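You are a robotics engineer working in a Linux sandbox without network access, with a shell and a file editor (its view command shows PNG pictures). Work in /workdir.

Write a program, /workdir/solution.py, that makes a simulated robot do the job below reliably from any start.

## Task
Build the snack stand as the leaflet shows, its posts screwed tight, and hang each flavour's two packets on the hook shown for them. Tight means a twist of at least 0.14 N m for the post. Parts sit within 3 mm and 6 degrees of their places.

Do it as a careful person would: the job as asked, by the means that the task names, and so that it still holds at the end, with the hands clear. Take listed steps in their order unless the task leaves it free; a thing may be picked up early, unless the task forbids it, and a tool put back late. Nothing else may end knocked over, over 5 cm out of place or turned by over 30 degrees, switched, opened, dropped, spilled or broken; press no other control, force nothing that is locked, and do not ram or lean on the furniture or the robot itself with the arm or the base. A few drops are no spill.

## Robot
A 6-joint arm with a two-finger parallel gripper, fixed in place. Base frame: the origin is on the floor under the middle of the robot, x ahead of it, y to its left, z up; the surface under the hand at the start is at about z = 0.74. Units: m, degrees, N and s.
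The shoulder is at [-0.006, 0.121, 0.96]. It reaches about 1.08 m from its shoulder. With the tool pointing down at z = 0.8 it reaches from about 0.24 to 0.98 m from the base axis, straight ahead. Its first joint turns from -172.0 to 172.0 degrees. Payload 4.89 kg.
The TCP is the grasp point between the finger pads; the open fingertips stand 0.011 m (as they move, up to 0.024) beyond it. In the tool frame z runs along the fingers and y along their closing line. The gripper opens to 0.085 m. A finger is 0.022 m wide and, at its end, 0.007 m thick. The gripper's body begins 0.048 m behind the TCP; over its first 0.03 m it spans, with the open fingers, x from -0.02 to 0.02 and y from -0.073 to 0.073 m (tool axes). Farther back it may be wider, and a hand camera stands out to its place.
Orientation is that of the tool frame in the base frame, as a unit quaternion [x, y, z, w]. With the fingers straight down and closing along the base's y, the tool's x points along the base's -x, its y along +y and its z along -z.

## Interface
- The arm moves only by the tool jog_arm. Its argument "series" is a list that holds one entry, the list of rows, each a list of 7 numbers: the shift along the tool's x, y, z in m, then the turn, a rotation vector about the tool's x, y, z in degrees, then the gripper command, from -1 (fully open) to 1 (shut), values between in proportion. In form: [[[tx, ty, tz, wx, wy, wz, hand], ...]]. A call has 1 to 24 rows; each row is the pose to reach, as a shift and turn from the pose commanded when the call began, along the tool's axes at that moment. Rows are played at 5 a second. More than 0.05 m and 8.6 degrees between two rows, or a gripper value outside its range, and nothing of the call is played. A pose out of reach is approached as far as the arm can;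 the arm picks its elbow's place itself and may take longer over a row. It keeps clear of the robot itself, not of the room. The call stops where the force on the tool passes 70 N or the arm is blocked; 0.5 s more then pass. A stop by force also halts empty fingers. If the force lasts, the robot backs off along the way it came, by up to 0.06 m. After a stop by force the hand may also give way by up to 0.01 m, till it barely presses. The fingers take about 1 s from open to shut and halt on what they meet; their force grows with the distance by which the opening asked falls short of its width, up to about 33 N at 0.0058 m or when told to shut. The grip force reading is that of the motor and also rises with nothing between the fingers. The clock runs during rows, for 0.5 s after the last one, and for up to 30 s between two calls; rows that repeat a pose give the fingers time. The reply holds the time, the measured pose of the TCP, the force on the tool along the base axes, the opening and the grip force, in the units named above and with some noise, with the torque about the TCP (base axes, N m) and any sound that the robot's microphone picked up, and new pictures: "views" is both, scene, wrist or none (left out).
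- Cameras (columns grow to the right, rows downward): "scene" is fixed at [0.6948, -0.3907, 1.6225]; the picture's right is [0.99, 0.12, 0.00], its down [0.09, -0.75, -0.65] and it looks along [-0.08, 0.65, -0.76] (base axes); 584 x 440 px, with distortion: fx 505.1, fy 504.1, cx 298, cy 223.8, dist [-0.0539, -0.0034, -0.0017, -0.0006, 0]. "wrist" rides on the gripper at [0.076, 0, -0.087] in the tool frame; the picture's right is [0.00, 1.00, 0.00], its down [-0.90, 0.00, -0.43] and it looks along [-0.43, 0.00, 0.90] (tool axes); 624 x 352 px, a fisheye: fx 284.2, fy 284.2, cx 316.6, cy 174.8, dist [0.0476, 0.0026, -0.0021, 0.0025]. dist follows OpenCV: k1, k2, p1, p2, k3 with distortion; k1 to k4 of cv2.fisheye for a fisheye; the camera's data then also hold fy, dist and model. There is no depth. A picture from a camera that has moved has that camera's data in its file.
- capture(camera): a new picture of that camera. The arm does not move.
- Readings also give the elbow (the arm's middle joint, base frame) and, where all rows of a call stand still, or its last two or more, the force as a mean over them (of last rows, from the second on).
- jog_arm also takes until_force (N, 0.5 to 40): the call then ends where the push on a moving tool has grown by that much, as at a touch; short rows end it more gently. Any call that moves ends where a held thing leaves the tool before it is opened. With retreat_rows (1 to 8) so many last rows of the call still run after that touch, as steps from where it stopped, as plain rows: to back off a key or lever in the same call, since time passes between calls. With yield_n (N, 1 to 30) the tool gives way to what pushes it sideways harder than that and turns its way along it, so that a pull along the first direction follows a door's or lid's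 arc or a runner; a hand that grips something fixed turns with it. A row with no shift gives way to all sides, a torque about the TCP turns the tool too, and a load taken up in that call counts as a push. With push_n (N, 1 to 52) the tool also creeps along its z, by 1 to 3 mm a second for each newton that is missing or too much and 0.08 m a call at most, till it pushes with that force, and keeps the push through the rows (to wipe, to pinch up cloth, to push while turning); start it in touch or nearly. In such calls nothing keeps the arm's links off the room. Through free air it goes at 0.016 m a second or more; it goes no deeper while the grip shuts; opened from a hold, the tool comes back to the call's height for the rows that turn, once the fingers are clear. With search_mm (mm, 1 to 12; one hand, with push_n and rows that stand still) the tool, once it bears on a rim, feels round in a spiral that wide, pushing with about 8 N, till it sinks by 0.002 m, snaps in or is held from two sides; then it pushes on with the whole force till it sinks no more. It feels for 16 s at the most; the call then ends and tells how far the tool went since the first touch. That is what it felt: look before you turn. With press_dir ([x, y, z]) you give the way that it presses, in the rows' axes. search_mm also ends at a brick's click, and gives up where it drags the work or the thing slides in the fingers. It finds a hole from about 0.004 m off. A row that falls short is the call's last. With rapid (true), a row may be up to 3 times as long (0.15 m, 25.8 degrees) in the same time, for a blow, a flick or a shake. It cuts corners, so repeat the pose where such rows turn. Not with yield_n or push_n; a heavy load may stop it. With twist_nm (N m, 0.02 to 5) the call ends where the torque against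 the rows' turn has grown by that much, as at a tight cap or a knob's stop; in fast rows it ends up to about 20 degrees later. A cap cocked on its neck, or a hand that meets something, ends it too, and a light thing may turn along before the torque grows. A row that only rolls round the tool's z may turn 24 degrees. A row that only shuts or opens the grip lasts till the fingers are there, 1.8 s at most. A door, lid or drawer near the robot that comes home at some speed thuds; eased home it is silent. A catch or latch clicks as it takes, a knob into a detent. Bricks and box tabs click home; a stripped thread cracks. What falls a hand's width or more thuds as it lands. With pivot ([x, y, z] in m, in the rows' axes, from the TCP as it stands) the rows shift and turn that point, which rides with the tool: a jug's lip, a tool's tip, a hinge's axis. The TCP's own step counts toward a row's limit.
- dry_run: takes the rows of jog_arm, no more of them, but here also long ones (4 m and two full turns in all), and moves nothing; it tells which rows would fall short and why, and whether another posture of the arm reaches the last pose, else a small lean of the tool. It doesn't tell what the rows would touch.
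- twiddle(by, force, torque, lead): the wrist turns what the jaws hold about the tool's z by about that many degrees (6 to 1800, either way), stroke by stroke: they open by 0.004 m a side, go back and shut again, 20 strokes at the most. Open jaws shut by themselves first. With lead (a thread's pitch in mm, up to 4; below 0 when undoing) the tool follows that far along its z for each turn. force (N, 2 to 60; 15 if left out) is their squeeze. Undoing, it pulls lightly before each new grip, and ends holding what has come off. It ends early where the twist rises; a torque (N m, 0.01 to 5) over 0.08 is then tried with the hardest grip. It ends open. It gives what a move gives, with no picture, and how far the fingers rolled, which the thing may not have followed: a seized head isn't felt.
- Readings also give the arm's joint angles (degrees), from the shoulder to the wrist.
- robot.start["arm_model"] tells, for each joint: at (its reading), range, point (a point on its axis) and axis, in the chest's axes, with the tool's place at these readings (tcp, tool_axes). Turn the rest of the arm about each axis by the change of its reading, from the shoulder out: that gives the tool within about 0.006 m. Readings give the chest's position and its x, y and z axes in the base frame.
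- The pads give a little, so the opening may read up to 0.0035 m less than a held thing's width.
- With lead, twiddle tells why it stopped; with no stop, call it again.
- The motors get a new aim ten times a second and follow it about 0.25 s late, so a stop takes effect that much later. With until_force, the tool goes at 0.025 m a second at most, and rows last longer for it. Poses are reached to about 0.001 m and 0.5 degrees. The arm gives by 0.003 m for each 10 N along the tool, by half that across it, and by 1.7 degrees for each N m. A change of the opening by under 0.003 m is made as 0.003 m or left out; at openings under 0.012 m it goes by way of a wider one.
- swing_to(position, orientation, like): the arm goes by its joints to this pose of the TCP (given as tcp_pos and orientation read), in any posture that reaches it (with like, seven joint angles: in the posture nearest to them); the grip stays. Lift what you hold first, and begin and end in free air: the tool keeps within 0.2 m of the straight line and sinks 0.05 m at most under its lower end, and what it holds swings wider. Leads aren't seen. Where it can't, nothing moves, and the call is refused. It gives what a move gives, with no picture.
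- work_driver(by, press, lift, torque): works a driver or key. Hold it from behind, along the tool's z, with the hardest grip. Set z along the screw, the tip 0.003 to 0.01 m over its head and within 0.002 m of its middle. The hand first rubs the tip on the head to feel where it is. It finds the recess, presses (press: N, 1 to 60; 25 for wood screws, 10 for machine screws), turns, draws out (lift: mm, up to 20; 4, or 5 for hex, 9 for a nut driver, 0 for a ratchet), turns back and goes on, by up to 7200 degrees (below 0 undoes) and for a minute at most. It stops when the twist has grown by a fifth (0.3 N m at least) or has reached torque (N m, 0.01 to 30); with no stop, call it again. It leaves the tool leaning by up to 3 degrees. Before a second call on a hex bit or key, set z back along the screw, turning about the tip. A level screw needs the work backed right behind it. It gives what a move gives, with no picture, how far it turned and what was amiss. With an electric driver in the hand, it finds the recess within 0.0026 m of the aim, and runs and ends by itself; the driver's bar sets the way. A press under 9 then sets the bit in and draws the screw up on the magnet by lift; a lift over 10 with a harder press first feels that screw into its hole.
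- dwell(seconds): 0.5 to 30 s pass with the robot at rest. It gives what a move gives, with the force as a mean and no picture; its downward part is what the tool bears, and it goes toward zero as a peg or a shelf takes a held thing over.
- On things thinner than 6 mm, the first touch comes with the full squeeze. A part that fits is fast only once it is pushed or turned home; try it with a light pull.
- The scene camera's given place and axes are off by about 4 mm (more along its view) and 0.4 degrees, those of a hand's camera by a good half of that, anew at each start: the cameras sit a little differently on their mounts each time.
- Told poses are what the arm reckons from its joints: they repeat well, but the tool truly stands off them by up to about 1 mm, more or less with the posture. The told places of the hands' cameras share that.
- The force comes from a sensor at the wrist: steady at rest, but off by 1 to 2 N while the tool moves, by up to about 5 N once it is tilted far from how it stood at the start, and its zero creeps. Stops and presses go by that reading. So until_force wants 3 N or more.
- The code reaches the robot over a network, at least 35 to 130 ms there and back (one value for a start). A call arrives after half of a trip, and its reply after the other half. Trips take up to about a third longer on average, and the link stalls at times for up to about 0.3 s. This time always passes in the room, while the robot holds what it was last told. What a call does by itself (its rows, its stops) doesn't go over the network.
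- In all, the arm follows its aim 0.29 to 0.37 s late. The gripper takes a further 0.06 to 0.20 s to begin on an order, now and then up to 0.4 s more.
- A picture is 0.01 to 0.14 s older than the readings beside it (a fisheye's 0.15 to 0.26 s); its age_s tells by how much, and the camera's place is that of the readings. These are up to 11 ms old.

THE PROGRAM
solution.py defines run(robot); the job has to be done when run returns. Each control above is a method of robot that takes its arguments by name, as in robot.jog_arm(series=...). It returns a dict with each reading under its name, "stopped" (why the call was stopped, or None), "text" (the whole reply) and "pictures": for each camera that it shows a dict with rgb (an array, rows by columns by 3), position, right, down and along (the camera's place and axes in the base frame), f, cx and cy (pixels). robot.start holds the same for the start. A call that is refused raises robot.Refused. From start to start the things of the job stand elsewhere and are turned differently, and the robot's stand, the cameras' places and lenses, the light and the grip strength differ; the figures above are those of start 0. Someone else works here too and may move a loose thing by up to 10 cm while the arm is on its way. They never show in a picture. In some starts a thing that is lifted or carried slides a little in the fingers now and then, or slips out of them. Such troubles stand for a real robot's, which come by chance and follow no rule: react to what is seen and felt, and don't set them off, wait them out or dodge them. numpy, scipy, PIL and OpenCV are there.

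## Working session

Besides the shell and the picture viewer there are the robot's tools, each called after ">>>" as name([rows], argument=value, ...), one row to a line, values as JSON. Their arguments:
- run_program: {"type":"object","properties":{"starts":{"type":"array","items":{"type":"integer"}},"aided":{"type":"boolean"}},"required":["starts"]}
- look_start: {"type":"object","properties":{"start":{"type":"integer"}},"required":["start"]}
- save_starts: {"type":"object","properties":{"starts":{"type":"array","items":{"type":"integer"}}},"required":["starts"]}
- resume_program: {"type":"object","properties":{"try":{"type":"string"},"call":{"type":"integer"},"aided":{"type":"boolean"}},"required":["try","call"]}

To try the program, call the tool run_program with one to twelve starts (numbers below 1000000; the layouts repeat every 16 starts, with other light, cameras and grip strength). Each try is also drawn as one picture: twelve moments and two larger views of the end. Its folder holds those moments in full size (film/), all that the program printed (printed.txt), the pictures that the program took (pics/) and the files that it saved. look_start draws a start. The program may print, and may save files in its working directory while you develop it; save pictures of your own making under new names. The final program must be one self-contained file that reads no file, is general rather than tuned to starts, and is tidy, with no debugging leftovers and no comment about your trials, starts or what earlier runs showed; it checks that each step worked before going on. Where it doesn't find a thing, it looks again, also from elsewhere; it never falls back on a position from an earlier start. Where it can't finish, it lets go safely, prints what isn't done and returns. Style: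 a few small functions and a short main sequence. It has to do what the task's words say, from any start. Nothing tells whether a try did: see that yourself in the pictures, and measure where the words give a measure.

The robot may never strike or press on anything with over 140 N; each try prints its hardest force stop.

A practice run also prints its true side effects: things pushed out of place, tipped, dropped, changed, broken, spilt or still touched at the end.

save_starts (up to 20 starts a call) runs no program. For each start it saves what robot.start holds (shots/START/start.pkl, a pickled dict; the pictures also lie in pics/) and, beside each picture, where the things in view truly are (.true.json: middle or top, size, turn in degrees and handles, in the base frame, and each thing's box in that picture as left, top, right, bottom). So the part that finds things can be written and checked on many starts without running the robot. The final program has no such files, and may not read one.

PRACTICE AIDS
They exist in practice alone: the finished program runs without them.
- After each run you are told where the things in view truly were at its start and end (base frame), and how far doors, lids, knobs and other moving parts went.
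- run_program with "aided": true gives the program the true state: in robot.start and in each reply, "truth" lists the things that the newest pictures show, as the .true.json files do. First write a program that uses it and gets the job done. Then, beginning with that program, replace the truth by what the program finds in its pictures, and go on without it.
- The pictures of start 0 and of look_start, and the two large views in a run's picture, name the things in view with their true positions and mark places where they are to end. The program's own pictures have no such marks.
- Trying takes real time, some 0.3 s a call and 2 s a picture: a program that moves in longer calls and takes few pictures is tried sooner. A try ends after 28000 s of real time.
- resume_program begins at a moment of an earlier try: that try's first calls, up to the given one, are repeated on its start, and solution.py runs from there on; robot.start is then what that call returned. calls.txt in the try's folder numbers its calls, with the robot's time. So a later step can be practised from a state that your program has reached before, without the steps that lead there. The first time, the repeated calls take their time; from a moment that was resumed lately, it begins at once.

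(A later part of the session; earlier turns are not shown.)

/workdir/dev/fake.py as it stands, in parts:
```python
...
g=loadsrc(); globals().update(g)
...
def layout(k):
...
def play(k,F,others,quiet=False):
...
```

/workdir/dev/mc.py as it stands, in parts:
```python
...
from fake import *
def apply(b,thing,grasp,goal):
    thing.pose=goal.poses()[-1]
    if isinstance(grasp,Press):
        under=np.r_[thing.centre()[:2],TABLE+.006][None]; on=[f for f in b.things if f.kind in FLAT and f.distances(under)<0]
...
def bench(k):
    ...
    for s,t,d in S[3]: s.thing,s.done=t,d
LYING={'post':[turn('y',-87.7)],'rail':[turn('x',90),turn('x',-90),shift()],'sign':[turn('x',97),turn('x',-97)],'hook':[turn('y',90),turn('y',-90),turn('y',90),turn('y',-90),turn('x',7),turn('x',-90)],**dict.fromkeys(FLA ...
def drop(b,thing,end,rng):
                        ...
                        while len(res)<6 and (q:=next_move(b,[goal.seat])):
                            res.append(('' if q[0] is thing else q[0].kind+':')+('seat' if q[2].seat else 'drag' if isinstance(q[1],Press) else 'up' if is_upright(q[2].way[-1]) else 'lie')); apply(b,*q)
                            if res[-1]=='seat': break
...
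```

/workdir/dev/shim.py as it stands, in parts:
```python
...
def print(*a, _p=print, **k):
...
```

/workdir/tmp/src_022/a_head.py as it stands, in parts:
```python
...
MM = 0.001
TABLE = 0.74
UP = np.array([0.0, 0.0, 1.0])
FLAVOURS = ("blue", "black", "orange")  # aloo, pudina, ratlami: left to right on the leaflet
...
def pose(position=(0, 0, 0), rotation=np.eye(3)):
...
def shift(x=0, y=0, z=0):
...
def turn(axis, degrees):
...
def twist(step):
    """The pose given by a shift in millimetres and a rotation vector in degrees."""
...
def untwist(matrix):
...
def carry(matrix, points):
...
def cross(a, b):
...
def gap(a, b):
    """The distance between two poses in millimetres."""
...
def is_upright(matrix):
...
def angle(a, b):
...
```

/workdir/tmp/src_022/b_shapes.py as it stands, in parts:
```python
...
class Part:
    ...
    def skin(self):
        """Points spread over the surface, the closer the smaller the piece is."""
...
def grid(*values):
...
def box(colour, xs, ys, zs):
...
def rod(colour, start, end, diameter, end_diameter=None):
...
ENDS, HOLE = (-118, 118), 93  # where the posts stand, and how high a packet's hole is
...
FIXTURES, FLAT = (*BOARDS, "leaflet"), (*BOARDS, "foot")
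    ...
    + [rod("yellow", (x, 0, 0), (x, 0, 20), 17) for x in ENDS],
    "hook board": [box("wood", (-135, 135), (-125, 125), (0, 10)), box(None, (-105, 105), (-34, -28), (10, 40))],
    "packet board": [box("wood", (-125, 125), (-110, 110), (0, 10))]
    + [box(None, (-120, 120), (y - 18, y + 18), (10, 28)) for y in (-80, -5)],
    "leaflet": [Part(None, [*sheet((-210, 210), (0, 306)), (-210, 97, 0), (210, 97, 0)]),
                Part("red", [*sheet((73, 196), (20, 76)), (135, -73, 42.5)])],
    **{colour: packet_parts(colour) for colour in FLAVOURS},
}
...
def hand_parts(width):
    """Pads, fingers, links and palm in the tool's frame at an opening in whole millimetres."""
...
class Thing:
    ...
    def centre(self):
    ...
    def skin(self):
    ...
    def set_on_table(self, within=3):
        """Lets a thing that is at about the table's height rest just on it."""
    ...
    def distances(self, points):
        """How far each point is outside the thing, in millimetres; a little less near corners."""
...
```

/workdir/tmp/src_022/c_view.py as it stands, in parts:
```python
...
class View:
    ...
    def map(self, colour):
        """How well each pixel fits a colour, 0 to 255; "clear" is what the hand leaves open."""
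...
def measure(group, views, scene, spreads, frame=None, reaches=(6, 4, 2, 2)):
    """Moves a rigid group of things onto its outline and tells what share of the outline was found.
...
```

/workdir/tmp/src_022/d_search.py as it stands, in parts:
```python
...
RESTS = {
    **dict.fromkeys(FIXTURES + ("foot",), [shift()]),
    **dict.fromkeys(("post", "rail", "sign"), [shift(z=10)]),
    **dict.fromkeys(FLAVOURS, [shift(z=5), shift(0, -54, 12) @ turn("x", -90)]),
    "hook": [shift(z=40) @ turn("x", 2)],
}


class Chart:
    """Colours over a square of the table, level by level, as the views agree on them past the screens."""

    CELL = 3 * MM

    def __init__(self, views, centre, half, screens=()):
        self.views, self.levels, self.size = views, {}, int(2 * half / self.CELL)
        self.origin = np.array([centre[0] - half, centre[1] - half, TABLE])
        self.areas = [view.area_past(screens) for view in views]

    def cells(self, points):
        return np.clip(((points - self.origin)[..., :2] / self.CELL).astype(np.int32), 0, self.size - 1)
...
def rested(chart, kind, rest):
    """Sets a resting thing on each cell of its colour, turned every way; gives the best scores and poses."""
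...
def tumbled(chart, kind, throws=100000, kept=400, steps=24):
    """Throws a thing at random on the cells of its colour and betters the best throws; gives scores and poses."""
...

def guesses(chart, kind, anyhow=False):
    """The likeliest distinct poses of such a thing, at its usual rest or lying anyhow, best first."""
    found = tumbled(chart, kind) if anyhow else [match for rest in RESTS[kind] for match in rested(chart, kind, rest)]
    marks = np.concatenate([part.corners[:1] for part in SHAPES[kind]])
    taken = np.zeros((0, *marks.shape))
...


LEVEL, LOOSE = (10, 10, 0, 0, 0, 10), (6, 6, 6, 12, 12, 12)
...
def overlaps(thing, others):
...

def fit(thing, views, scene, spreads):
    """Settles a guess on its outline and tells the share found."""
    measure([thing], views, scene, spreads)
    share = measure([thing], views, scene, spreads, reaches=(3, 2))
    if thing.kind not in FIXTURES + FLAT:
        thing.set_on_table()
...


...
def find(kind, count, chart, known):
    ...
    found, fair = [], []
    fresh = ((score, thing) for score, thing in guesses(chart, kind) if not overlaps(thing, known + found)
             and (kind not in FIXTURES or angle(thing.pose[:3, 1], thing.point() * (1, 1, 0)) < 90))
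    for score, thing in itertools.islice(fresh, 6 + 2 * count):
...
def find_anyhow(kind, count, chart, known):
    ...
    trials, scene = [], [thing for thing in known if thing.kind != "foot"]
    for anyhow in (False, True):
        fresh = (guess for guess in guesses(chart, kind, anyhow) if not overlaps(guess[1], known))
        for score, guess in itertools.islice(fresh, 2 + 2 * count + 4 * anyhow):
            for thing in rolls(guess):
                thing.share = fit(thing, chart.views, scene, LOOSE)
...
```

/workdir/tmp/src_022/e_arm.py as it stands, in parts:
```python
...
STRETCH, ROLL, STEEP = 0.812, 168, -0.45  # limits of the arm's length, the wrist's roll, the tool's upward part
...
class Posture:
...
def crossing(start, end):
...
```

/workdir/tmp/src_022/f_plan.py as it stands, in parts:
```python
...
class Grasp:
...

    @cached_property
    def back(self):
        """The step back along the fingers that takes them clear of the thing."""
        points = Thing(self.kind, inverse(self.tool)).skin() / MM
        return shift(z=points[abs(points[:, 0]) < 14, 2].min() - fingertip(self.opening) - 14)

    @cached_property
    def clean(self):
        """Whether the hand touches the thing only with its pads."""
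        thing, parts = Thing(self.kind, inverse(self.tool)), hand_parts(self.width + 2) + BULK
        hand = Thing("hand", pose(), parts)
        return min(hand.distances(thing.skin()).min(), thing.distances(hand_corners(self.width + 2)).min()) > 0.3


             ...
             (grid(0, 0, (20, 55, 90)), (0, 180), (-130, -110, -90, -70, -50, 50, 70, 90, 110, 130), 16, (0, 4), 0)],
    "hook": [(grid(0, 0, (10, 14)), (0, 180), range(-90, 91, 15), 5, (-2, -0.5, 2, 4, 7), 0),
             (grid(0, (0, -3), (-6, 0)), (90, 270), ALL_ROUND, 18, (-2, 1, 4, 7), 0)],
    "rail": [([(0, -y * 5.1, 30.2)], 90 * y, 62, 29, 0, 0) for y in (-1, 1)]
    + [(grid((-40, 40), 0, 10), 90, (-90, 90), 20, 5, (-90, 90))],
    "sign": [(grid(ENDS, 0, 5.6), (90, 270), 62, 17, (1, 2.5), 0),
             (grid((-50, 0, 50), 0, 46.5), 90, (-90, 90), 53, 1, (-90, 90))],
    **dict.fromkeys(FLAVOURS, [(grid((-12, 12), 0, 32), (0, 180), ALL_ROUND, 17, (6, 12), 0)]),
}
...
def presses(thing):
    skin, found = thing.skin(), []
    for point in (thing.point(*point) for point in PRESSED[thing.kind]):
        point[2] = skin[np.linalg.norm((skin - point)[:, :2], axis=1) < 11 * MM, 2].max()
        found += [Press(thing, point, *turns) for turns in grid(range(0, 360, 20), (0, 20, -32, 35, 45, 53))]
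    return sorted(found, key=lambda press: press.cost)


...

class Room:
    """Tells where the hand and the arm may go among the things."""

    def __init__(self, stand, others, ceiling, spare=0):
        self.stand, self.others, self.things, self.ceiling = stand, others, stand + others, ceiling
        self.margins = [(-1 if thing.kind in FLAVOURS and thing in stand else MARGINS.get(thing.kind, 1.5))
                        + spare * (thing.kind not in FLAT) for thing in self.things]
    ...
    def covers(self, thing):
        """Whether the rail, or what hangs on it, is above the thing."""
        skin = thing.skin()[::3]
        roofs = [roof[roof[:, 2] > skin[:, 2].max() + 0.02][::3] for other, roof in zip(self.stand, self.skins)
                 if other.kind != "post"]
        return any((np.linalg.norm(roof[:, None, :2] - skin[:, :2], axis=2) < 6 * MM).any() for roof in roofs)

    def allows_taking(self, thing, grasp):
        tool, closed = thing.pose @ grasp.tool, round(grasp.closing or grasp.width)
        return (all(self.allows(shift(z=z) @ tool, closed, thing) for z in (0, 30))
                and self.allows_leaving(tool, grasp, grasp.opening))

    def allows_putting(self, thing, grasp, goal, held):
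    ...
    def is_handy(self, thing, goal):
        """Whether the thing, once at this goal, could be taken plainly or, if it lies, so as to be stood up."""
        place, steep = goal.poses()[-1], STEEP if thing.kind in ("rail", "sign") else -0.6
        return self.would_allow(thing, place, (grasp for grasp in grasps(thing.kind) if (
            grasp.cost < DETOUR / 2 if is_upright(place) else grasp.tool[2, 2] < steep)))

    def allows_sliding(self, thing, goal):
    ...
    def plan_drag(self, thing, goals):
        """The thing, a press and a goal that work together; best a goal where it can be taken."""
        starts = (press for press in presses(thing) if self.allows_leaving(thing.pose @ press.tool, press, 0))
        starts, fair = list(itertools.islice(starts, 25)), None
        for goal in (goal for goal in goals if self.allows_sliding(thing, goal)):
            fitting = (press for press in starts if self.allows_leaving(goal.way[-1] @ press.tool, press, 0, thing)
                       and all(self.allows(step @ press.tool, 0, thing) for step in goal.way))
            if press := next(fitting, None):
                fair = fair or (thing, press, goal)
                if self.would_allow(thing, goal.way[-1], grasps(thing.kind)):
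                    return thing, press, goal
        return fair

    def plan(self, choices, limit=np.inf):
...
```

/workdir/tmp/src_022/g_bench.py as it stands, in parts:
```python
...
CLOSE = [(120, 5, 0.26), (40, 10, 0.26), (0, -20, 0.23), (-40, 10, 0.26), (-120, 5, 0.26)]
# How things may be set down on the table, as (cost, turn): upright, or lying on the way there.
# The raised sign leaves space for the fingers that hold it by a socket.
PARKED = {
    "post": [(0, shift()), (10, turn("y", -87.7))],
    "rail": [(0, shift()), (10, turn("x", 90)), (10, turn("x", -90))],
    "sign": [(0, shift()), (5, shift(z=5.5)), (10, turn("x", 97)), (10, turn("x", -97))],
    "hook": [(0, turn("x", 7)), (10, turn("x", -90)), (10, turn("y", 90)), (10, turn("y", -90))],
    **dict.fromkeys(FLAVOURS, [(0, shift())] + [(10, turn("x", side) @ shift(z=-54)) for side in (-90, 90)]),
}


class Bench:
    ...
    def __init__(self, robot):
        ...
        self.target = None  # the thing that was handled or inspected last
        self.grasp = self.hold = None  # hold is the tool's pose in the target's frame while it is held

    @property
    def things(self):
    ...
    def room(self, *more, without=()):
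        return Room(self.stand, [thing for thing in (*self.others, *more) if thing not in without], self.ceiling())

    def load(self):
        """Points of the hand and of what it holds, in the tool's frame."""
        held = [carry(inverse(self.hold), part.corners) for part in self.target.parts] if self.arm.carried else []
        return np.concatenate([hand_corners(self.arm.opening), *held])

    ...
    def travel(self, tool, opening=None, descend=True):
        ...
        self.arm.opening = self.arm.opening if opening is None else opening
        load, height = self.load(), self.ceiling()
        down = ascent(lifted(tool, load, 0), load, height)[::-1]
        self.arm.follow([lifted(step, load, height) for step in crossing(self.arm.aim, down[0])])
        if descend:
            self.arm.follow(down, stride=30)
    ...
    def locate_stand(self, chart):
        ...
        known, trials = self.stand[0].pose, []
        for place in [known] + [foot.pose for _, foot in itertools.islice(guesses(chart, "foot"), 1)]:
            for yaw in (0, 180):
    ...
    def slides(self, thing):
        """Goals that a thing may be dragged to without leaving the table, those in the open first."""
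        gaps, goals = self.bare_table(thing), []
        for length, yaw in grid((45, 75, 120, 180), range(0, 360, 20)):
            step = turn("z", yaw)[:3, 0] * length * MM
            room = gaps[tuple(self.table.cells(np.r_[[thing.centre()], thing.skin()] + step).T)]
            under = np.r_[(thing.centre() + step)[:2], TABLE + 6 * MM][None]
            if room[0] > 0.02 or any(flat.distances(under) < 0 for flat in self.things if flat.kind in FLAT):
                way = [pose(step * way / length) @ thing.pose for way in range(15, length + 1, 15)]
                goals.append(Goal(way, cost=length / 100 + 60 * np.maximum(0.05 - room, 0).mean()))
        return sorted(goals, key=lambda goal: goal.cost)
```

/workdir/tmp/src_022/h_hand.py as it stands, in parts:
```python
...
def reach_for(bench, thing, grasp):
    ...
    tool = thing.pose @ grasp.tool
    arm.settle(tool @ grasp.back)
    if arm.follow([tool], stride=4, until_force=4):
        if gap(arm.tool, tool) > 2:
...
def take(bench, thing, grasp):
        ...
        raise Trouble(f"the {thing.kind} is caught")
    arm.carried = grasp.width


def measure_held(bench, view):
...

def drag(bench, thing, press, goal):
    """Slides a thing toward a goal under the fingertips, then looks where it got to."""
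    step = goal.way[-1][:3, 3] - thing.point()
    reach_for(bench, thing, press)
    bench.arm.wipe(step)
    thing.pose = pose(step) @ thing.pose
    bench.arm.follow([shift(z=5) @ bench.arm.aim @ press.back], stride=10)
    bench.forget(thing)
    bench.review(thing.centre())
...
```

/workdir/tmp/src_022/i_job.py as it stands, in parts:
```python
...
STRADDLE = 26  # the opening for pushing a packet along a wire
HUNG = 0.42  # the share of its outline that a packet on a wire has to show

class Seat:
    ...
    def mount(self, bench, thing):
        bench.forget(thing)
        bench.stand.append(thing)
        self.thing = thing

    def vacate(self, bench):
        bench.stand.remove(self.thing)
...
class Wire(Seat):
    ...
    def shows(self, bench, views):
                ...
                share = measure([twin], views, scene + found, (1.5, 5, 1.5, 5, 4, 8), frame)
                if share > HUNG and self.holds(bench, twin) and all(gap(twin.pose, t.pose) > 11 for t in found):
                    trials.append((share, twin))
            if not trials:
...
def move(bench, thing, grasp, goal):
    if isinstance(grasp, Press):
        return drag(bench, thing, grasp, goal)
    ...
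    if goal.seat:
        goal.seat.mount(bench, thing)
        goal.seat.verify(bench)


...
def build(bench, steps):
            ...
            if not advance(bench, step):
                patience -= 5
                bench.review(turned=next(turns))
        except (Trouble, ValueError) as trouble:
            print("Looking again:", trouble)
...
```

```bash
cd /workdir
python3 - <<'E'
import re
def sub(f,a,b,n=1):
    s=open('src/'+f).read(); assert s.count(a)==n,(f,a,s.count(a)); open('src/'+f,'w').write(s.replace(a,b))
# pegs
sub('b_shapes.py','''    "hook board": [box("wood", (-135, 135), (-125, 125), (0, 10)), box(None, (-105, 105), (-34, -28), (10, 40))],
    "packet board": [box("wood", (-125, 125), (-110, 110), (0, 10))]
    + [box(None, (-120, 120), (y - 18, y + 18), (10, 28)) for y in (-80, -5)],
''','''    "hook board": [box("wood", (-135, 135), (-125, 125), (0, 10)), box(None, (-105, 105), (-34, -28), (10, 40))]
    + [rod(None, (x, y, 10), (x, y, 24), 8) for x, y in grid(ENDS, (35, 100))],
    "packet board": [box("wood", (-125, 125), (-110, 110), (0, 10))]
    + [box(None, (-120, 120), (y - 18, y + 18), (10, 28)) for y in (-80, -5)]
    + [rod(None, (x, 80, 10), (x, 80, 24), 8) for x in (-60, 60)],
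''')
# rests
sub('g_bench.py','''# How things may be set down on the table, as (cost, turn): upright, or lying on the way there.
# The raised sign leaves space for the fingers that hold it by a socket.
PARKED = {
    "post": [(0, shift()), (10, turn("y", -87.7))],
    "rail": [(0, shift()), (10, turn("x", 90)), (10, turn("x", -90))],
    "sign": [(0, shift()), (5, shift(z=5.5)), (10, turn("x", 97)), (10, turn("x", -97))],
    "hook": [(0, turn("x", 7)), (10, turn("x", -90)), (10, turn("y", 90)), (10, turn("y", -90))],
    **dict.fromkeys(FLAVOURS, [(0, shift())] + [(10, turn("x", side) @ shift(z=-54)) for side in (-90, 90)]),
}
''','')
sub('d_search.py','''    "hook": [shift(z=40) @ turn("x", 2)],
}
''','''    "hook": [shift(z=40) @ turn("x", 2)],
}
# How a thing that was dropped over the stand may have come to sit on it.
PERCHES = {"post": shift(z=14), "rail": shift(z=139), **dict.fromkeys(("hook", "sign"), shift(z=159)),
           **dict.fromkeys(FLAVOURS, shift(z=51))}
# How things may be set down on the table, as (cost, turn): upright, or lying on the way there.
# The raised sign leaves space for the fingers that hold it by a socket.
PARKED = {
    "post": [(0, shift()), (10, turn("y", -87.7))],
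    "rail": [(0, shift()), (10, turn("x", 90)), (10, turn("x", -90))],
    "sign": [(0, shift()), (5, shift(z=5.5)), (10, turn("x", 97)), (10, turn("x", -97))],
    "hook": [(0, turn("x", 7)), (10, turn("x", -90))] + [(10, turn("x", 5) @ turn("y", side)) for side in (-90, 90)],
    **dict.fromkeys(FLAVOURS, [(0, shift())] + [(10, turn("x", side) @ shift(z=-54)) for side in (-90, 90)]),
}
''')
sub('d_search.py','''def guesses(chart, kind, anyhow=False):
    """The likeliest distinct poses of such a thing, at its usual rest or lying anyhow, best first."""
    found = tumbled(chart, kind) if anyhow else [match for rest in RESTS[kind] for match in rested(chart, kind, rest)]
''','''def guesses(chart, kind, rests):
    """The likeliest distinct poses of such a thing, at these rests or, with none, lying anyhow; best first."""
    found = [match for rest in rests for match in rested(chart, kind, rest)] if rests else tumbled(chart, kind)
''')
sub('d_search.py','''in guesses(chart, kind) if not overlaps(thing, known + found)
''','''in guesses(chart, kind, RESTS[kind]) if not overlaps(thing, known + found)
''')
sub('d_search.py','''    for anyhow in (False, True):
        fresh = (guess for guess in guesses(chart, kind, anyhow) if not overlaps(guess[1], known))
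        for score, guess in itertools.islice(fresh, 2 + 2 * count + 4 * anyhow):
''','''    for rests, tries in ((RESTS[kind], 2 + 2 * count), ([PERCHES[kind]], 2), ([], 6 + 2 * count)):
        fresh = (guess for guess in guesses(chart, kind, rests) if not overlaps(guess[1], known))
        for score, guess in itertools.islice(fresh, tries):
''')
sub('g_bench.py','guesses(chart, "foot"), 1)','guesses(chart, "foot", RESTS["foot"]), 1)')
sub('d_search.py','''def fit(thing, views, scene, spreads):
    """Settles a guess on its outline and tells the share found."""
    measure([thing], views, scene, spreads)
    share = measure([thing], views, scene, spreads, reaches=(3, 2))
''','''def lay_down(thing):
    """Turns a thing that all but rests on the table into that rest; tells whether there was one."""
    pivot = pose(thing.centre())
    for up in (thing.pose[:3, :3] @ rest[2, :3] for _, rest in PARKED[thing.kind]):
        twin = Thing(thing.kind, pivot @ twist([0, 0, 0, *np.degrees(cross(up, UP))]) @ inverse(pivot) @ thing.pose)
        twin.set_on_table(within=np.inf)
        if up[2] > 0.9 and abs(twin.skin() - thing.skin()).max() < 6 * MM:
            thing.pose = twin.pose
            return True
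    return False


def fit(thing, views, scene, spreads):
    """Settles a guess on its outline and tells the share found."""
    measure([thing], views, scene, spreads)
    if thing.kind == "hook" and lay_down(thing):  # bright metal on the pale table shows its height poorly
        spreads = LEVEL
    share = measure([thing], views, scene, spreads, reaches=(3, 2))
''')
# grasps
sub('f_plan.py','''        """Whether the hand touches the thing only with its pads."""
        thing, parts = Thing(self.kind, inverse(self.tool)), hand_parts(self.width + 2) + BULK
        hand = Thing("hand", pose(), parts)
        return min(hand.distances(thing.skin()).min(), thing.distances(hand_corners(self.width + 2)).min()) > 0.3
''','''        """Whether the hand touches the thing only with its pads, even if a hook is a little aside."""
        hand, corners = Thing("hand", pose(), hand_parts(self.width + 2) + BULK), hand_corners(self.width + 2)
        things = (Thing(self.kind, shift(x) @ inverse(self.tool)) for x in ((-2, 2) if self.kind == "hook" else [0]))
        return all(min(hand.distances(thing.skin()).min(), thing.distances(corners).min()) > 0.3 for thing in things)
''')
sub('f_plan.py','''    "hook": [(grid(0, 0, (10, 14)), (0, 180), range(-90, 91, 15), 5, (-2, -0.5, 2, 4, 7), 0),
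             (grid(0, (0, -3), (-6, 0)), (90, 270), ALL_ROUND, 18, (-2, 1, 4, 7), 0)],
''','''    "hook": [(grid(0, 0, (12, 14, 17)), (0, 180), range(-90, 91, 15), 5, (-0.5, 1, 2.5, 4, 7), 0),
             (grid(0, (0, -3), (-6, 0)), (90, 270), ALL_ROUND, 18, (-2, 1, 4, 7), 0),
             (grid(0, (-30, -58), -11), range(-175, 180, 10), 90, 4, 2.5, (-90, 90)),
             (grid(0, (-30, -58), -11), (90, 270), ALL_ROUND, 4, 2.5, 0)],
''')
sub('f_plan.py','''             (grid((-50, 0, 50), 0, 46.5), 90, (-90, 90), 53, 1, (-90, 90))],
''','''             (grid((-50, 0, 50), 0, 46.5), (90, 270), (75, 83, 90, 97, 105), 53, (1, 4), (-90, 90))],
''')
sub('f_plan.py','''class Room:
    """Tells where the hand and the arm may go among the things."""

    def __init__(self, stand, others, ceiling, spare=0):
        self.stand, self.others, self.things, self.ceiling = stand, others, stand + others, ceiling
''','''class Slide(Goal):
    """A goal that a thing is dragged to."""


class Room:
    """Tells where the hand and the arm may go among the things."""

    def __init__(self, stand, others, ceiling, tried=(), spare=0):
        self.stand, self.others, self.things, self.ceiling, self.tried = stand, others, stand + others, ceiling, tried
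''')
sub('f_plan.py','''    def allows_taking(self, thing, grasp):
        tool, closed = thing.pose @ grasp.tool, round(grasp.closing or grasp.width)
        return (all(self.allows(shift(z=z) @ tool, closed, thing) for z in (0, 30))
                and self.allows_leaving(tool, grasp, grasp.opening))
''','''    def allows_reaching(self, thing, grasp):
        """Whether the open hand gets there, in a way that has not failed already."""
        tool = thing.pose @ grasp.tool
        return self.allows_leaving(tool, grasp, grasp.opening) and not any(
            gap(tool, old) < 8 and angle(tool[:3, 2], old[:3, 2]) < 13 and abs(tool[:3, 1] @ old[:3, 1]) > 0.9
            for old in self.tried)

    def allows_taking(self, thing, grasp):
        tool, closed = thing.pose @ grasp.tool, round(grasp.closing or grasp.width)
        return all(self.allows(shift(z=z) @ tool, closed, thing) for z in (0, 30)) and self.allows_reaching(thing, grasp)
''')
sub('f_plan.py','''        """The thing, a press and a goal that work together; best a goal where it can be taken."""
        starts = (press for press in presses(thing) if self.allows_leaving(thing.pose @ press.tool, press, 0))
        starts, fair = list(itertools.islice(starts, 25)), None
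        for goal in (goal for goal in goals if self.allows_sliding(thing, goal)):
            fitting = (press for press in starts if self.allows_leaving(goal.way[-1] @ press.tool, press, 0, thing)
                       and all(self.allows(step @ press.tool, 0, thing) for step in goal.way))
            if press := next(fitting, None):
                fair = fair or (thing, press, goal)
                if self.would_allow(thing, goal.way[-1], grasps(thing.kind)):
                    return thing, press, goal
        return fair
''','''        """The thing, a grasp or else a press, and a goal that work together; best a goal where it can be taken."""
        holds, fair = [], None
        for choice in (grasps(thing.kind), presses(thing)):
            choice = sorted(choice, key=lambda hold: hold.cost + Posture(thing.pose @ hold.tool).strain)
            holds += itertools.islice((hold for hold in choice if self.allows_reaching(thing, hold)), 20)
        for goal in (goal for goal in goals if self.allows_sliding(thing, goal)):
            fitting = (hold for hold in holds if self.allows_leaving(goal.way[-1] @ hold.tool, hold, hold.release, thing)
                       and all(self.allows(step @ hold.tool, hold.width, thing) for step in goal.way))
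            if hold := next(fitting, None):
                fair = fair or (thing, hold, goal)
                if self.would_allow(thing, goal.way[-1], grasps(thing.kind)):
                    return thing, hold, goal
        return fair
''')
sub('f_plan.py','''    skin, found = thing.skin(), []
    for point in (thing.point(*point) for point in PRESSED[thing.kind]):
        point[2] = skin[np.linalg.norm((skin - point)[:, :2], axis=1) < 11 * MM, 2].max()
        found += [Press(thing, point, *turns) for turns in grid(range(0, 360, 20), (0, 20, -32, 35, 45, 53))]
    return sorted(found, key=lambda press: press.cost)
''','''    skin = thing.skin()
    for point in (thing.point(*point) for point in PRESSED[thing.kind]):
        point[2] = skin[np.linalg.norm((skin - point)[:, :2], axis=1) < 11 * MM, 2].max()
        yield from (Press(thing, point, *turns) for turns in grid(range(0, 360, 20), (0, 20, -32, 35, 45, 53)))
''')
# bench
sub('g_bench.py','''        self.grasp = self.hold = None  # hold is the tool's pose in the target's frame while it is held
''','''        self.grasp = self.hold = None  # hold is the tool's pose in the target's frame while it is held
        self.tried = []  # poses of the tool in which it has reached for something and not lifted it
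''')
sub('g_bench.py','''        return Room(self.stand, [thing for thing in (*self.others, *more) if thing not in without], self.ceiling())
''','''        others = [thing for thing in (*self.others, *more) if thing not in without]
        return Room(self.stand, others, self.ceiling(), self.tried)
''')
sub('g_bench.py','''        held = [carry(inverse(self.hold), part.corners) for part in self.target.parts] if self.arm.carried else []
''','''        held = [Thing(self.target.kind, inverse(self.hold)).skin()] if self.arm.carried else []
''')
sub('g_bench.py','''        load, height = self.load(), self.ceiling()
        down = ascent(lifted(tool, load, 0), load, height)[::-1]
        self.arm.follow([lifted(step, load, height) for step in crossing(self.arm.aim, down[0])])
''','''        load, leaflets = self.load(), [thing for thing in self.others if thing.kind == "leaflet"]
        for height in (self.ceiling(), TABLE + 0.29):
            down = ascent(lifted(tool, load, 0), load, height)[::-1]
            across = [lifted(step, load, height) for step in crossing(self.arm.aim, down[0])]
            if all(leaflet.distances(carry(step, load)).min() > 15 for leaflet in leaflets for step in across):
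                break
        self.arm.follow(across)
''')
sub('g_bench.py','''        gaps, goals = self.bare_table(thing), []
        for length, yaw in grid((45, 75, 120, 180), range(0, 360, 20)):
            step = turn("z", yaw)[:3, 0] * length * MM
            room = gaps[tuple(self.table.cells(np.r_[[thing.centre()], thing.skin()] + step).T)]
            under = np.r_[(thing.centre() + step)[:2], TABLE + 6 * MM][None]
            if room[0] > 0.02 or any(flat.distances(under) < 0 for flat in self.things if flat.kind in FLAT):
                way = [pose(step * way / length) @ thing.pose for way in range(15, length + 1, 15)]
                goals.append(Goal(way, cost=length / 100 + 60 * np.maximum(0.05 - room, 0).mean()))
''','''        gaps, goals = self.bare_table(thing), []
        flats = [self.table.cells(flat.skin()) for flat in self.things if flat.kind in FLAT]
        edges = ConvexHull(np.concatenate([np.argwhere(gaps > 0.03), *flats])).equations
        for length, yaw in grid((45, 75, 120, 180), range(0, 360, 15)):
            step = turn("z", yaw)[:3, 0] * length * MM
            room = gaps[tuple(self.table.cells(thing.skin() + step).T)]
            if (edges @ (*self.table.cells(thing.centre() + step), 1)).max() < 0:
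                way = [pose(step * way / length) @ thing.pose for way in range(15, length + 1, 15)]
                goals.append(Slide(way, cost=length / 100 + 60 * np.maximum(0.05 - room, 0).mean()))
''')
# hand
sub('h_hand.py','''    arm.settle(tool @ grasp.back)
    if arm.follow''','''    bench.tried.append(tool)
    arm.settle(tool @ grasp.back)
    if arm.follow''')
sub('h_hand.py','''    arm.carried = grasp.width
''','''    arm.carried = grasp.width
    bench.tried.pop()
''')
sub('h_hand.py','''def drag(bench, thing, press, goal):
    """Slides a thing toward a goal under the fingertips, then looks where it got to."""
    step = goal.way[-1][:3, 3] - thing.point()
    reach_for(bench, thing, press)
    bench.arm.wipe(step)
    thing.pose = pose(step) @ thing.pose
    bench.arm.follow([shift(z=5) @ bench.arm.aim @ press.back], stride=10)
''','''def drag(bench, thing, grasp, goal):
    """Slides a thing toward a goal, under the fingertips or between them, then looks where it got to."""
    arm, step = bench.arm, goal.way[-1][:3, 3] - thing.point()
    reach_for(bench, thing, grasp)
    if isinstance(grasp, Press):
        arm.wipe(step)
    else:
        arm.grip(grasp.closing)
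        arm.follow([pose(share * step) @ shift(z=3) @ arm.aim for share in (0, 1)], stride=4, until_force=5)
        arm.grip(grasp.release)
    thing.pose = pose(step) @ thing.pose
    arm.follow([shift(z=5) @ arm.aim @ grasp.back], stride=10)
''')
# job
sub('i_job.py','''HUNG = 0.42  # the share of its outline that a packet on a wire has to show''','''HUNG = dict(blue=0.36, black=0.25, orange=0.36)  # the share of its outline that a packet on a wire has to show''')
sub('i_job.py','''                if share > HUNG and self.holds(bench, twin) and all(gap(twin.pose, t.pose) > 11 for t in found):
''','''                apart = all(gap(twin.pose, other.pose) > 11 for other in found)
                if share > HUNG[self.kind] and self.holds(bench, twin) and apart:
''')
sub('i_job.py','''        bench.stand.append(thing)
        self.thing = thing
''','''        bench.stand.append(thing)
        self.thing, thing.share = thing, 0
        self.verify(bench)
''')
sub('i_job.py','''        goal.seat.mount(bench, thing)
        goal.seat.verify(bench)
''','''        goal.seat.mount(bench, thing)
''')
sub('i_job.py','if isinstance(grasp, Press):','if isinstance(goal, Slide):')
sub('i_job.py','''                patience -= 5
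''','''                patience -= 5
                bench.tried.clear()
''')
s=open('dev/mc.py').read().replace('isinstance(grasp,Press)','isinstance(goal,Slide)').replace("'drag' if isinstance(q[1],Press)","'drag' if isinstance(q[1],Press) else 'tow' if isinstance(q[2],Slide)").replace('def apply(','Seat.verify=lambda s,b:None\ndef apply(',1).replace("'hook':[turn('y',90),turn('y',-90),turn('y',90),turn('y',-90),","'hook':[turn('x',5)@turn('y',90),turn('x',5)@turn('y',-90)]*2+[")
open('dev/mc.py','w').write(s)
E
awk 'length>120{print FILENAME": "FNR}' src/*.py; grep -n "guesses(" src/*.py tmp/t13.py tmp/t33.py dev/*.py | cut -c1-150
export OMP_NUM_THREADS=1 OPENBLAS_NUM_THREADS=1; cat > tmp/t86.py <<'E'
import sys; sys.path.insert(0,'/workdir/tmp'); from state import *
from collections import Counter
print(Counter(gr.width for gr in grasps('hook')),Counter(gr.width for gr in grasps('sign')))
for run,kind,upto in(('023_start133','sign',10**6),('023_start127','hook',10**6),('023_start135','hook',280)):
    b,steps=state(run,upto); t=[t for t in b.others if t.kind==kind and not is_upright(t.pose)][0]; seats=sum(steps,[])
    seat=[s for s in seats if s.kind==kind][-1]; b.others=[o for o in b.others if o.kind!=kind or o is t]; res=[]; t0=time.process_time()
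    while len(res)<6 and (q:=next_move(b,[seat])):
        res.append((q[0].kind,type(q[1]).__name__,q[1].width,round(q[1].cost,1),round(angle(-UP,(q[0].pose@q[1].tool)[:3,2])),type(q[2]).__name__,q[2].poses()[-1][:3,3].round(2).tolist(),is_upright(q[2].poses()[-1]))); apply(b,*q)
        if q[2].seat: break
    print(run,f'{time.process_time()-t0:.0f}s',*res,sep='\n  ')
E
python3 tmp/t86.py
```

```text
src/f_plan.py: 194
src/f_plan.py: 228
src/d_search.py:147:def guesses(chart, kind, rests):
src/d_search.py:204:    fresh = ((score, thing) for score, thing in guesses(chart, kind, RESTS[kind]) if not overlaps(thing, known + found)
src/d_search.py:237:        fresh = (guess for guess in guesses(chart, kind, rests) if not overlaps(guess[1], known))
src/g_bench.py:157:        for place in [known] + [foot.pose for _, foot in itertools.islice(guesses(chart, "foot", RESTS["foot"]), 1)]:
Counter({18: 730, 5: 264, 4: 144}) Counter({53: 120, 4: 30, 17: 8})
023_start133
  19s
  ('sign', 'Grasp', 53, np.float64(22.7), 10, 'Goal', [0.55, 0.12, 0.75], np.False_)
  ('sign', 'Grasp', 17, np.float64(23.2), 35, 'Goal', [0.3, 0.65, 0.75], np.True_)
  ('sign', 'Grasp', 4, np.float64(0.0), 0, 'Goal', [0.73, 0.3, 0.9], np.True_)
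023_start127
  7s
  ('hook', 'Press', 0, np.float64(2.1), 20, 'Slide', [0.76, 0.34, 0.76], np.False_)
  ('hook', 'Grasp', 4, np.float64(23.2), 8, 'Goal', [0.51, 0.23, 0.75], np.False_)
  ('hook', 'Grasp', 5, np.float64(22.7), 45, 'Goal', [0.66, 0.61, 0.76], np.True_)
  ('hook', 'Grasp', 5, np.float64(0.0), 7, 'Goal', [0.81, 0.26, 0.9], np.True_)
023_start135
  5s
  ('hook', 'Grasp', 5, np.float64(21.7), 5, 'Goal', [0.5, 0.22, 0.75], np.False_)
  ('hook', 'Grasp', 5, np.float64(23.2), 30, 'Goal', [0.48, 0.24, 0.76], np.True_)
  ('hook', 'Grasp', 5, np.float64(0.0), 7, 'Goal', [0.67, 0.32, 0.9], np.True_)
```

```bash
cd /workdir && python3 - <<'E'
def sub(f,a,b,n=1):
    s=open('src/'+f).read(); assert s.count(a)==n,(f,a,s.count(a)); open('src/'+f,'w').write(s.replace(a,b))
sub('f_plan.py','''        return all(self.allows(shift(z=z) @ tool, closed, thing) for z in (0, 30)) and self.allows_reaching(thing, grasp)
''','''        return (all(self.allows(shift(z=z) @ tool, closed, thing) for z in (0, 30))
                and self.allows_reaching(thing, grasp))
''')
sub('f_plan.py','''            fitting = (hold for hold in holds if self.allows_leaving(goal.way[-1] @ hold.tool, hold, hold.release, thing)
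                       and all(self.allows(step @ hold.tool, hold.width, thing) for step in goal.way))
''','''            fitting = (hold for hold in holds
                       if self.allows_leaving(goal.way[-1] @ hold.tool, hold, hold.release, thing)
                       and all(self.allows(step @ hold.tool, hold.width, thing) for step in goal.way))
''')
E
ls -t tmp/mc* | head; export OMP_NUM_THREADS=1 OPENBLAS_NUM_THREADS=1; rm -f tmp/stuck/*; (timeout 570 python3 dev/mc.py 0 2 1 > tmp/mc0.txt 2>&1 & timeout 570 python3 dev/mc.py 1 2 1 > tmp/mc1.txt 2>&1; wait); cat tmp/mc0.txt tmp/mc1.txt | awk '{print $2,$4}' | sort | uniq -c; grep -h STUCK tmp/mc0.txt tmp/mc1.txt; tail -qn1 tmp/mc0.txt tmp/mc1.txt
```

```text
tmp/mc1.txt
tmp/mc0.txt
      1 hook LOST
     25 hook OK
      1 hook STUCK
     48 packet OK
      2 packet STUCK
     17 post OK
      1 post STUCK
     18 rail OK
     13 sign OK
      2 sign STUCK
0 post table STUCK [] r0.96 [245.  79.] 5s
4 sign hook_board STUCK ['drag'] r0.78 [73. 91.] 18s
6 hook foot STUCK ['lie', 'tow', 'lie', 'tow', 'lie', 'tow'] r0.72 [85.  3.] 48s
3 sign foot STUCK ['drag', 'drag', 'drag', 'drag', 'drag', 'drag'] r0.79 [-3. 21.] 43s
9 packet foot STUCK [] r0.71 [11.  2.] 14s
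9 packet foot STUCK [] r0.72 [ 48. -10.] 15s
6 sign hook_board OK ['tow', 'lie', 'up', 'seat'] r0.62 [ -7. 111.] 38s
9 packet foot STUCK [] r0.72 [ 48. -10.] 15s
```

```bash
cd /workdir && ls tmp/stuck; export OMP_NUM_THREADS=1 OPENBLAS_NUM_THREADS=1; cat > tmp/t87.py <<'E'
import sys; sys.path.insert(0,'/workdir/tmp'); from state import *
def load(f):
    k,stand,others,i,name=pickle.load(open(f,'rb')); b,steps=bench(k); b.stand=[Thing(*x) for x in stand]; b.others=[Thing(*x) for x in others]; t=b.others[i]
    seat=[s for s in sum(steps,[]) if s.name==name][0]; b.others=[o for o in b.others if o.kind!=t.kind or o is t]
    return b,t,seat
def show(b,t,seat,n=4):
    for _ in range(n):
        q=next_move(b,[seat])
        if not q: print('  none'); break
        print('  ',q[0].kind,type(q[1]).__name__,q[1].width,round(q[1].cost,1),round(angle(-UP,(q[0].pose@q[1].tool)[:3,2])),type(q[2]).__name__,q[2].poses()[-1][:3,3].round(2).tolist(),q[2].poses()[-1][2,:3].round(1)); apply(b,*q)
        if q[2].seat: break
if __name__=='__main__':
    b,t,seat=load(glob.glob('tmp/stuck/6_hook*')[0]); show(b,t,seat,1); room=b.room()
    G=[gr for gr in grasps('hook') if gr.tool[2,2]<-.6 and room.allows_taking(t,gr)]
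    for gr in G: print(gr.width,round(gr.cost,1),gr.tool[:3,2].round(2),gr.tool[:3,1].round(1),(gr.tool[:3,3]/MM).round())
    print(len(detours(b,room,t))); show(b,t,seat,3)
E
python3 tmp/t87.py
```

```text
0_post_1.pkl
3_sign_28.pkl
4_sign_42.pkl
6_hook_48.pkl
9_packet_67.pkl
9_packet_68.pkl
   hook Grasp 4 23.2 35 Goal [0.54, 0.09, 0.75] [ 0. -1.  0.]
4 23.2 [ 0.    0.71 -0.71] [-1.  0.  0.] [ -0. -45.   4.]
4 23.2 [ 0.    0.71 -0.71] [-1.  0.  0.] [ -0. -73.   4.]
175
   hook Grasp 18 22.7 15 Slide [0.58, 0.12, 0.75] [ 0. -1.  0.]
   hook Grasp 18 22.7 15 Goal [0.54, 0.09, 0.75] [ 0. -1.  0.]
   hook Grasp 18 22.7 15 Slide [0.58, 0.12, 0.75] [ 0. -1.  0.]
```

```bash
cd /workdir && python3 - <<'E'
def sub(f,a,b,n=1):
    s=open('src/'+f).read(); assert s.count(a)==n,(f,a,s.count(a)); open('src/'+f,'w').write(s.replace(a,b))
sub('f_plan.py','''    @cached_property
    def clean(self):
''','''    @cached_property
    def stands_up(self):
        """Whether the thing can be set upright on the table in this grasp."""
        skin, hand = Thing(self.kind, pose()).skin(), carry(self.tool, hand_corners(self.release))
        return self.tool[2, 2] < (STEEP if self.kind in ("rail", "sign") else -0.6) and any(
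            carry(rest, hand)[:, 2].min() > (skin @ rest[2, :3]).min() for _, rest in PARKED[self.kind]
            if is_upright(rest))

    @cached_property
    def clean(self):
''')
sub('f_plan.py','''        place, steep = goal.poses()[-1], STEEP if thing.kind in ("rail", "sign") else -0.6
        return self.would_allow(thing, place, (grasp for grasp in grasps(thing.kind) if (
            grasp.cost < DETOUR / 2 if is_upright(place) else grasp.tool[2, 2] < steep)))
''','''        place = goal.poses()[-1]
        return self.would_allow(thing, place, (grasp for grasp in grasps(thing.kind)
                                               if (grasp.cost < DETOUR / 2 if is_upright(place) else grasp.stands_up)))
''')
E
awk 'length>120{print FILENAME": "FNR}' src/*.py; export OMP_NUM_THREADS=1 OPENBLAS_NUM_THREADS=1; python3 tmp/t87.py | tail -4; (timeout 500 python3 dev/fake.py 0 8 check > tmp/f0.txt 2>&1 & timeout 500 python3 dev/fake.py 8 16 check > tmp/f1.txt 2>&1; wait); cat tmp/f0.txt tmp/f1.txt | grep -v "The stand is built" | sed -E 's/\(push\)//g; s/(pos|rai|hoo|sig|blu|bla|ora)> //g' | cut -c1-330
```

```text
4 23.2 [ 0.    0.5  -0.87] [-1.  0.  0.] [ -0. -69.   8.]
175
   hook Grasp 18 23.7 45 Goal [0.53, 0.62, 0.76] [0.  0.1 1. ]
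   hook Grasp 5 0.0 7 Goal [0.6, 0.38, 0.9] [0. 0. 1.]
0 cpu 50 sim 1170 calls 475 pics 122 hoo[c0.0 l2]> hoo[c0.0 l2]> hoo[c0.0 l2]> ora[c5.0 l31]>PARK(0.48,0.30,up0) ora[c6.1 l24]>PARK(0.12,0.63,up90) ora[c5.0 l40]>PARK(0.48,0.29,up0)  {'hand-rail': 1.4, 'hand-black': 2.8, 'hand-packet board': 2.3}
1 cpu 40 sim 1121 calls 436 pics 116 hoo[c0.0 l2]> hoo[c0.0 l2]> hoo[c0.0 l2]>  {'hand-rail': 1.4}
2 cpu 42 sim 1068 calls 425 pics 116 hoo[c0.0 l2]> hoo[c0.0 l2]> hoo[c0.0 l2]> ora[c6.1 l41]>  {'hand-rail': 1.4}
3 cpu 41 sim 1157 calls 441 pics 116 pos[c1.0 l10]> hoo[c0.0 l2]> hoo[c0.0 l2]> hoo[c0.0 l2]>  {'hand-rail': 1.4}
4 cpu 53 sim 1408 calls 526 pics 122 bla[c5.0 l39]>PARK(0.48,0.41,up0) ora[c6.1 l40]>PARK(0.17,0.68,up0) pos[c1.0 l10]> hoo[c0.0 l2]> hoo[c0.0 l2]> hoo[c0.0 l2]> blu[c0.3 l0]> ora[c5.0 l41]>PARK(0.47,0.40,up0)  {'hand-rail': 1.4}
5 cpu 38 sim 1107 calls 444 pics 118 pos[c1.0 l10]> hoo[c0.0 l2]> hoo[c0.0 l2]> hoo[c0.0 l2]> blu[c1.5 l15]> ora[c5.0 l31]>PARK(0.55,0.19,up0)  {'hand-rail': 1.4, 'hand-orange': 2.8}
6 cpu 53 sim 1185 calls 459 pics 118 hoo[c0.0 l2]> hoo[c0.0 l2]> hoo[c0.0 l2]> blu[c6.1 l51]> bla[c6.1 l31]>PARK(0.54,0.09,up0)  {'hand-rail': 1.4}
7 cpu 41 sim 1061 calls 425 pics 116 hoo[c0.0 l2]> hoo[c0.0 l2]> hoo[c0.0 l2]>  {'hand-rail': 1.4}
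8 cpu 54 sim 1221 calls 483 pics 122 blu[c5.0 l38]>PARK(0.46,0.25,up0) hoo[c0.0 l2]> hoo[c0.0 l2]> hoo[c0.0 l2]> bla[c6.1 l41]> ora[c5.0 l24]>PARK(0.30,0.72,up90) ora[c5.0 l40]>PARK(0.46,0.25,up0)  {'hand-rail': 1.4}
9 cpu 53 sim 1451 calls 521 pics 116 hoo[c0.0 l2]> hoo[c0.0 l2]> hoo[c0.0 l2]>  {'hand-rail': 1.4}
10 cpu 38 sim 1108 calls 455 pics 120 bla[c5.0 l23]>PARK(0.60,0.25,up0) pos[c2.0 l20]> hoo[c0.0 l2]> hoo[c0.0 l2]> hoo[c0.0 l2]> ora[c0.3 l0]> blu[c32.0 l20]>PARK(0.60,0.24,up0)  {'hand-foot': 1.4, 'hand-rail': 1.5, 'hand-post': 2.3}
11 cpu 47 sim 1223 calls 482 pics 122 pos[c1.0 l10]> hoo[c0.0 l2]> hoo[c0.0 l2]> hoo[c0.0 l2]> blu[c5.0 l41]>PARK(0.47,0.37,up0) ora[c5.0 l39]>PARK(0.23,0.74,up90) ora[c5.0 l30]>PARK(0.45,0.37,up0)  {'hand-rail': 1.4}
12 cpu 45 sim 1212 calls 472 pics 120 hoo[c0.0 l2]> hoo[c0.0 l2]> hoo[c0.0 l2]> ora[c5.0 l41]>PARK(0.71,0.18,up0) bla[c5.0 l24]>PARK(0.27,0.65,up90) bla[c6.1 l50]>  {'hand-rail': 1.4}
13 cpu 55 sim 1167 calls 465 pics 120 ora[c5.0 l47]>PARK(0.50,0.13,up0) hoo[c0.0 l2]> hoo[c0.0 l2]> hoo[c0.0 l2]> bla[c6.1 l51]> ora[c5.0 l24]>PARK(0.19,0.61,up90) ora[c6.1 l40]>  {'hand-rail': 1.4}
14 cpu 47 sim 1137 calls 446 pics 118 pos[c1.0 l10]> hoo[c0.0 l2]> hoo[c0.0 l2]> hoo[c0.0 l2]> ora[c5.0 l39]>PARK(0.66,0.27,up90) ora[c6.1 l50]>  {'hand-rail': 1.4}
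15 cpu 46 sim 1179 calls 478 pics 122 ora[c6.1 l25]>PARK(0.61,0.17,up0) pos[c1.0 l10]> hoo[c0.0 l2]> hoo[c0.0 l2]> hoo[c0.0 l2]> bla[c1.5 l15]> blu[c6.1 l51]> ora[c7.5 l46]>PARK(0.30,0.65,up90) ora[c5.0 l40]>PARK(0.61,0.17,up0)  {'hand-foot': 2.9, 'hand-rail': 1.4}
```

```bash
cd /workdir && export OMP_NUM_THREADS=1 OPENBLAS_NUM_THREADS=1; cat > tmp/t88.py <<'E'
import sys; A=sys.argv[1:]; sys.argv=['x']; sys.path.insert(0,'/workdir/dev')
from fake import *
import io,contextlib
asc=g['ascent']; H=[]
def ascent2(tool,load,h):
    if abs(h-TABLE-.29)<1e-6: H.append((sys._getframe(2).f_code.co_name,tool[:3,3].round(2).tolist()))
    return asc(tool,load,h)
g['ascent']=ascent2
for k in map(int,A):
    H.clear(); s=io.StringIO()
    with contextlib.redirect_stdout(s): play(k,*layout(k))
    print(s.getvalue().split('\n')[-2][:40],len(H),H[:4])
E
(python3 tmp/t88.py 0 1 2 3 4 5 6 7 & python3 tmp/t88.py 8 9 10 11 12 13 14 15; wait)
```

```text
0 cpu 18 sim 1170 calls 475 pics 122 pos 0 []
1 cpu 8 sim 1121 calls 436 pics 116 pos> 0 []
2 cpu 10 sim 1068 calls 425 pics 116 pos 0 []
3 cpu 8 sim 1157 calls 441 pics 116 pos> 0 []
4 cpu 16 sim 1408 calls 526 pics 122 bla 0 []
5 cpu 10 sim 1107 calls 444 pics 118 pos 0 []
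6 cpu 14 sim 1185 calls 459 pics 118 pos 0 []
7 cpu 9 sim 1061 calls 425 pics 116 pos> 0 []
8 cpu 23 sim 1221 calls 483 pics 122 blu 0 []
9 cpu 9 sim 1451 calls 521 pics 116 pos> 0 []
10 cpu 11 sim 1108 calls 455 pics 120 bl 0 []
11 cpu 16 sim 1223 calls 482 pics 122 po 0 []
12 cpu 18 sim 1212 calls 472 pics 120 po 0 []
13 cpu 20 sim 1167 calls 465 pics 120 or 0 []
14 cpu 13 sim 1137 calls 446 pics 118 po 0 []
15 cpu 18 sim 1179 calls 478 pics 122 or 0 []
```

```bash
cd /workdir && export OMP_NUM_THREADS=1 OPENBLAS_NUM_THREADS=1; cat > tmp/t89.py <<'E'
import sys; A=sys.argv[1:]; sys.argv=['x']; sys.path.insert(0,'/workdir/dev')
from fake import *
h=g['has_gone_in']
def h2(b,goal):
    r=h(b,goal)
    if not r: print('not in',b.target.kind,untwist(inverse(goal.poses()[-1])@b.target.pose).round(1))
    return r
g['has_gone_in']=h2
s0=Seat.inspect
def ins(s,b): print(s.name[:9],b.arm.robot.calls,end='; '); return s0(s,b)
Seat.inspect=ins
for k in map(int,A): play(k,*layout(k))
E
python3 tmp/t89.py 9 1 | cut -c1-600; cat tmp/t13.py | head -30
```

```text
left post 36; left post 52; right pos 76; right pos 92; rail 115; hook for  141; hook for  169; hook for  196; hook for  205; first bla 234; first bla 247; hook for  255; first blu 284; first blu 297; hook for  305; first ora 334; first ora 347; hook for  355; second or 384; hook for  392; second bl 421; hook for  429; second bl 457; sign 481; sign 489; second or 497; second bl 505; second bl 513; The stand is built and filled.
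9 cpu 11 sim 1451 calls 521 pics 116 pos> pos> rai> hoo[c0.0 l2]> hoo[c0.0 l2]> hoo[c0.0 l2]> bla> (push)blu> (push)ora> (push)ora> bla> blu> sig>  {}
left post 36; left post 48; right pos 70; right pos 82; rail 105; hook for  127; hook for  151; hook for  177; hook for  184; first bla 208; first bla 218; hook for  224; first blu 250; first blu 261; hook for  267; first ora 293; first ora 304; hook for  310; second or 334; hook for  339; second bl 363; hook for  368; second bl 392; sign 415; sign 420; second or 424; second bl 428; second bl 432; The stand is built and filled.
1 cpu 9 sim 1121 calls 436 pics 116 pos> pos> rai> hoo[c0.0 l2]> hoo[c0.0 l2]> hoo[c0.0 l2]> bla> (push)blu> (push)ora> (push)ora> bla> blu> sig>  {}
# search thresholds on the survey sets
import sys; sys.path.insert(0,'/workdir/dev')
from data import *
import time
g=loadsrc(); globals().update(g)
np.set_printoptions(suppress=True,linewidth=200,precision=2)
fit0=g['fit']; L=[]
def fit1(t,v,s,sp):
    q=fit0(t,v,s,sp); e=nearest(g,t,T); L.append((t.kind,q,e[0]<6 and e[1]<8)); return q
g['fit']=fit1
class R: start=None
for d in SURVEYS[int(sys.argv[1]):int(sys.argv[2])]:
    rs=survey(d); R.start=rs[0]; b=Bench(R); V=[View(r,b.lens) for r in rs]; b.lens.balance(V); T=truth(g,d); t0=time.process_time(); L.clear()
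    F=[t for t in truth(g,d) if t.kind=='foot'][0]; F.pose[2,3]=0.74; F.pose=F.pose@turn('z',180); b.stand=[F]; calibrate(b.lens,F,V)
    b.table=Chart(V,F.point(),0.62); [b.others.extend(find(k,c,b.table,b.things)) for k,c in COUNTS.items()]; b.locate_stand(b.table)
    E=[nearest(g,t,T) for t in b.things]
    print(d[-7:],round(time.process_time()-t0),b.missing(),'worst',[(t.kind,round(e[0],1),round(e[1],1)) for t,e in zip(b.things,E) if e[0]>3 or e[1]>3],'low',[(t.kind,round(t.share,2)) for t in b.others if t.share<.6],'false',[(k,round(q,2)) for k,q,ok in L if not ok and q>.5],flush=True)
    pickle.dump((b.table.level('table',0),b.table.origin),open(f'tmp/table{d.split("start")[1]}.pkl','wb'))
```

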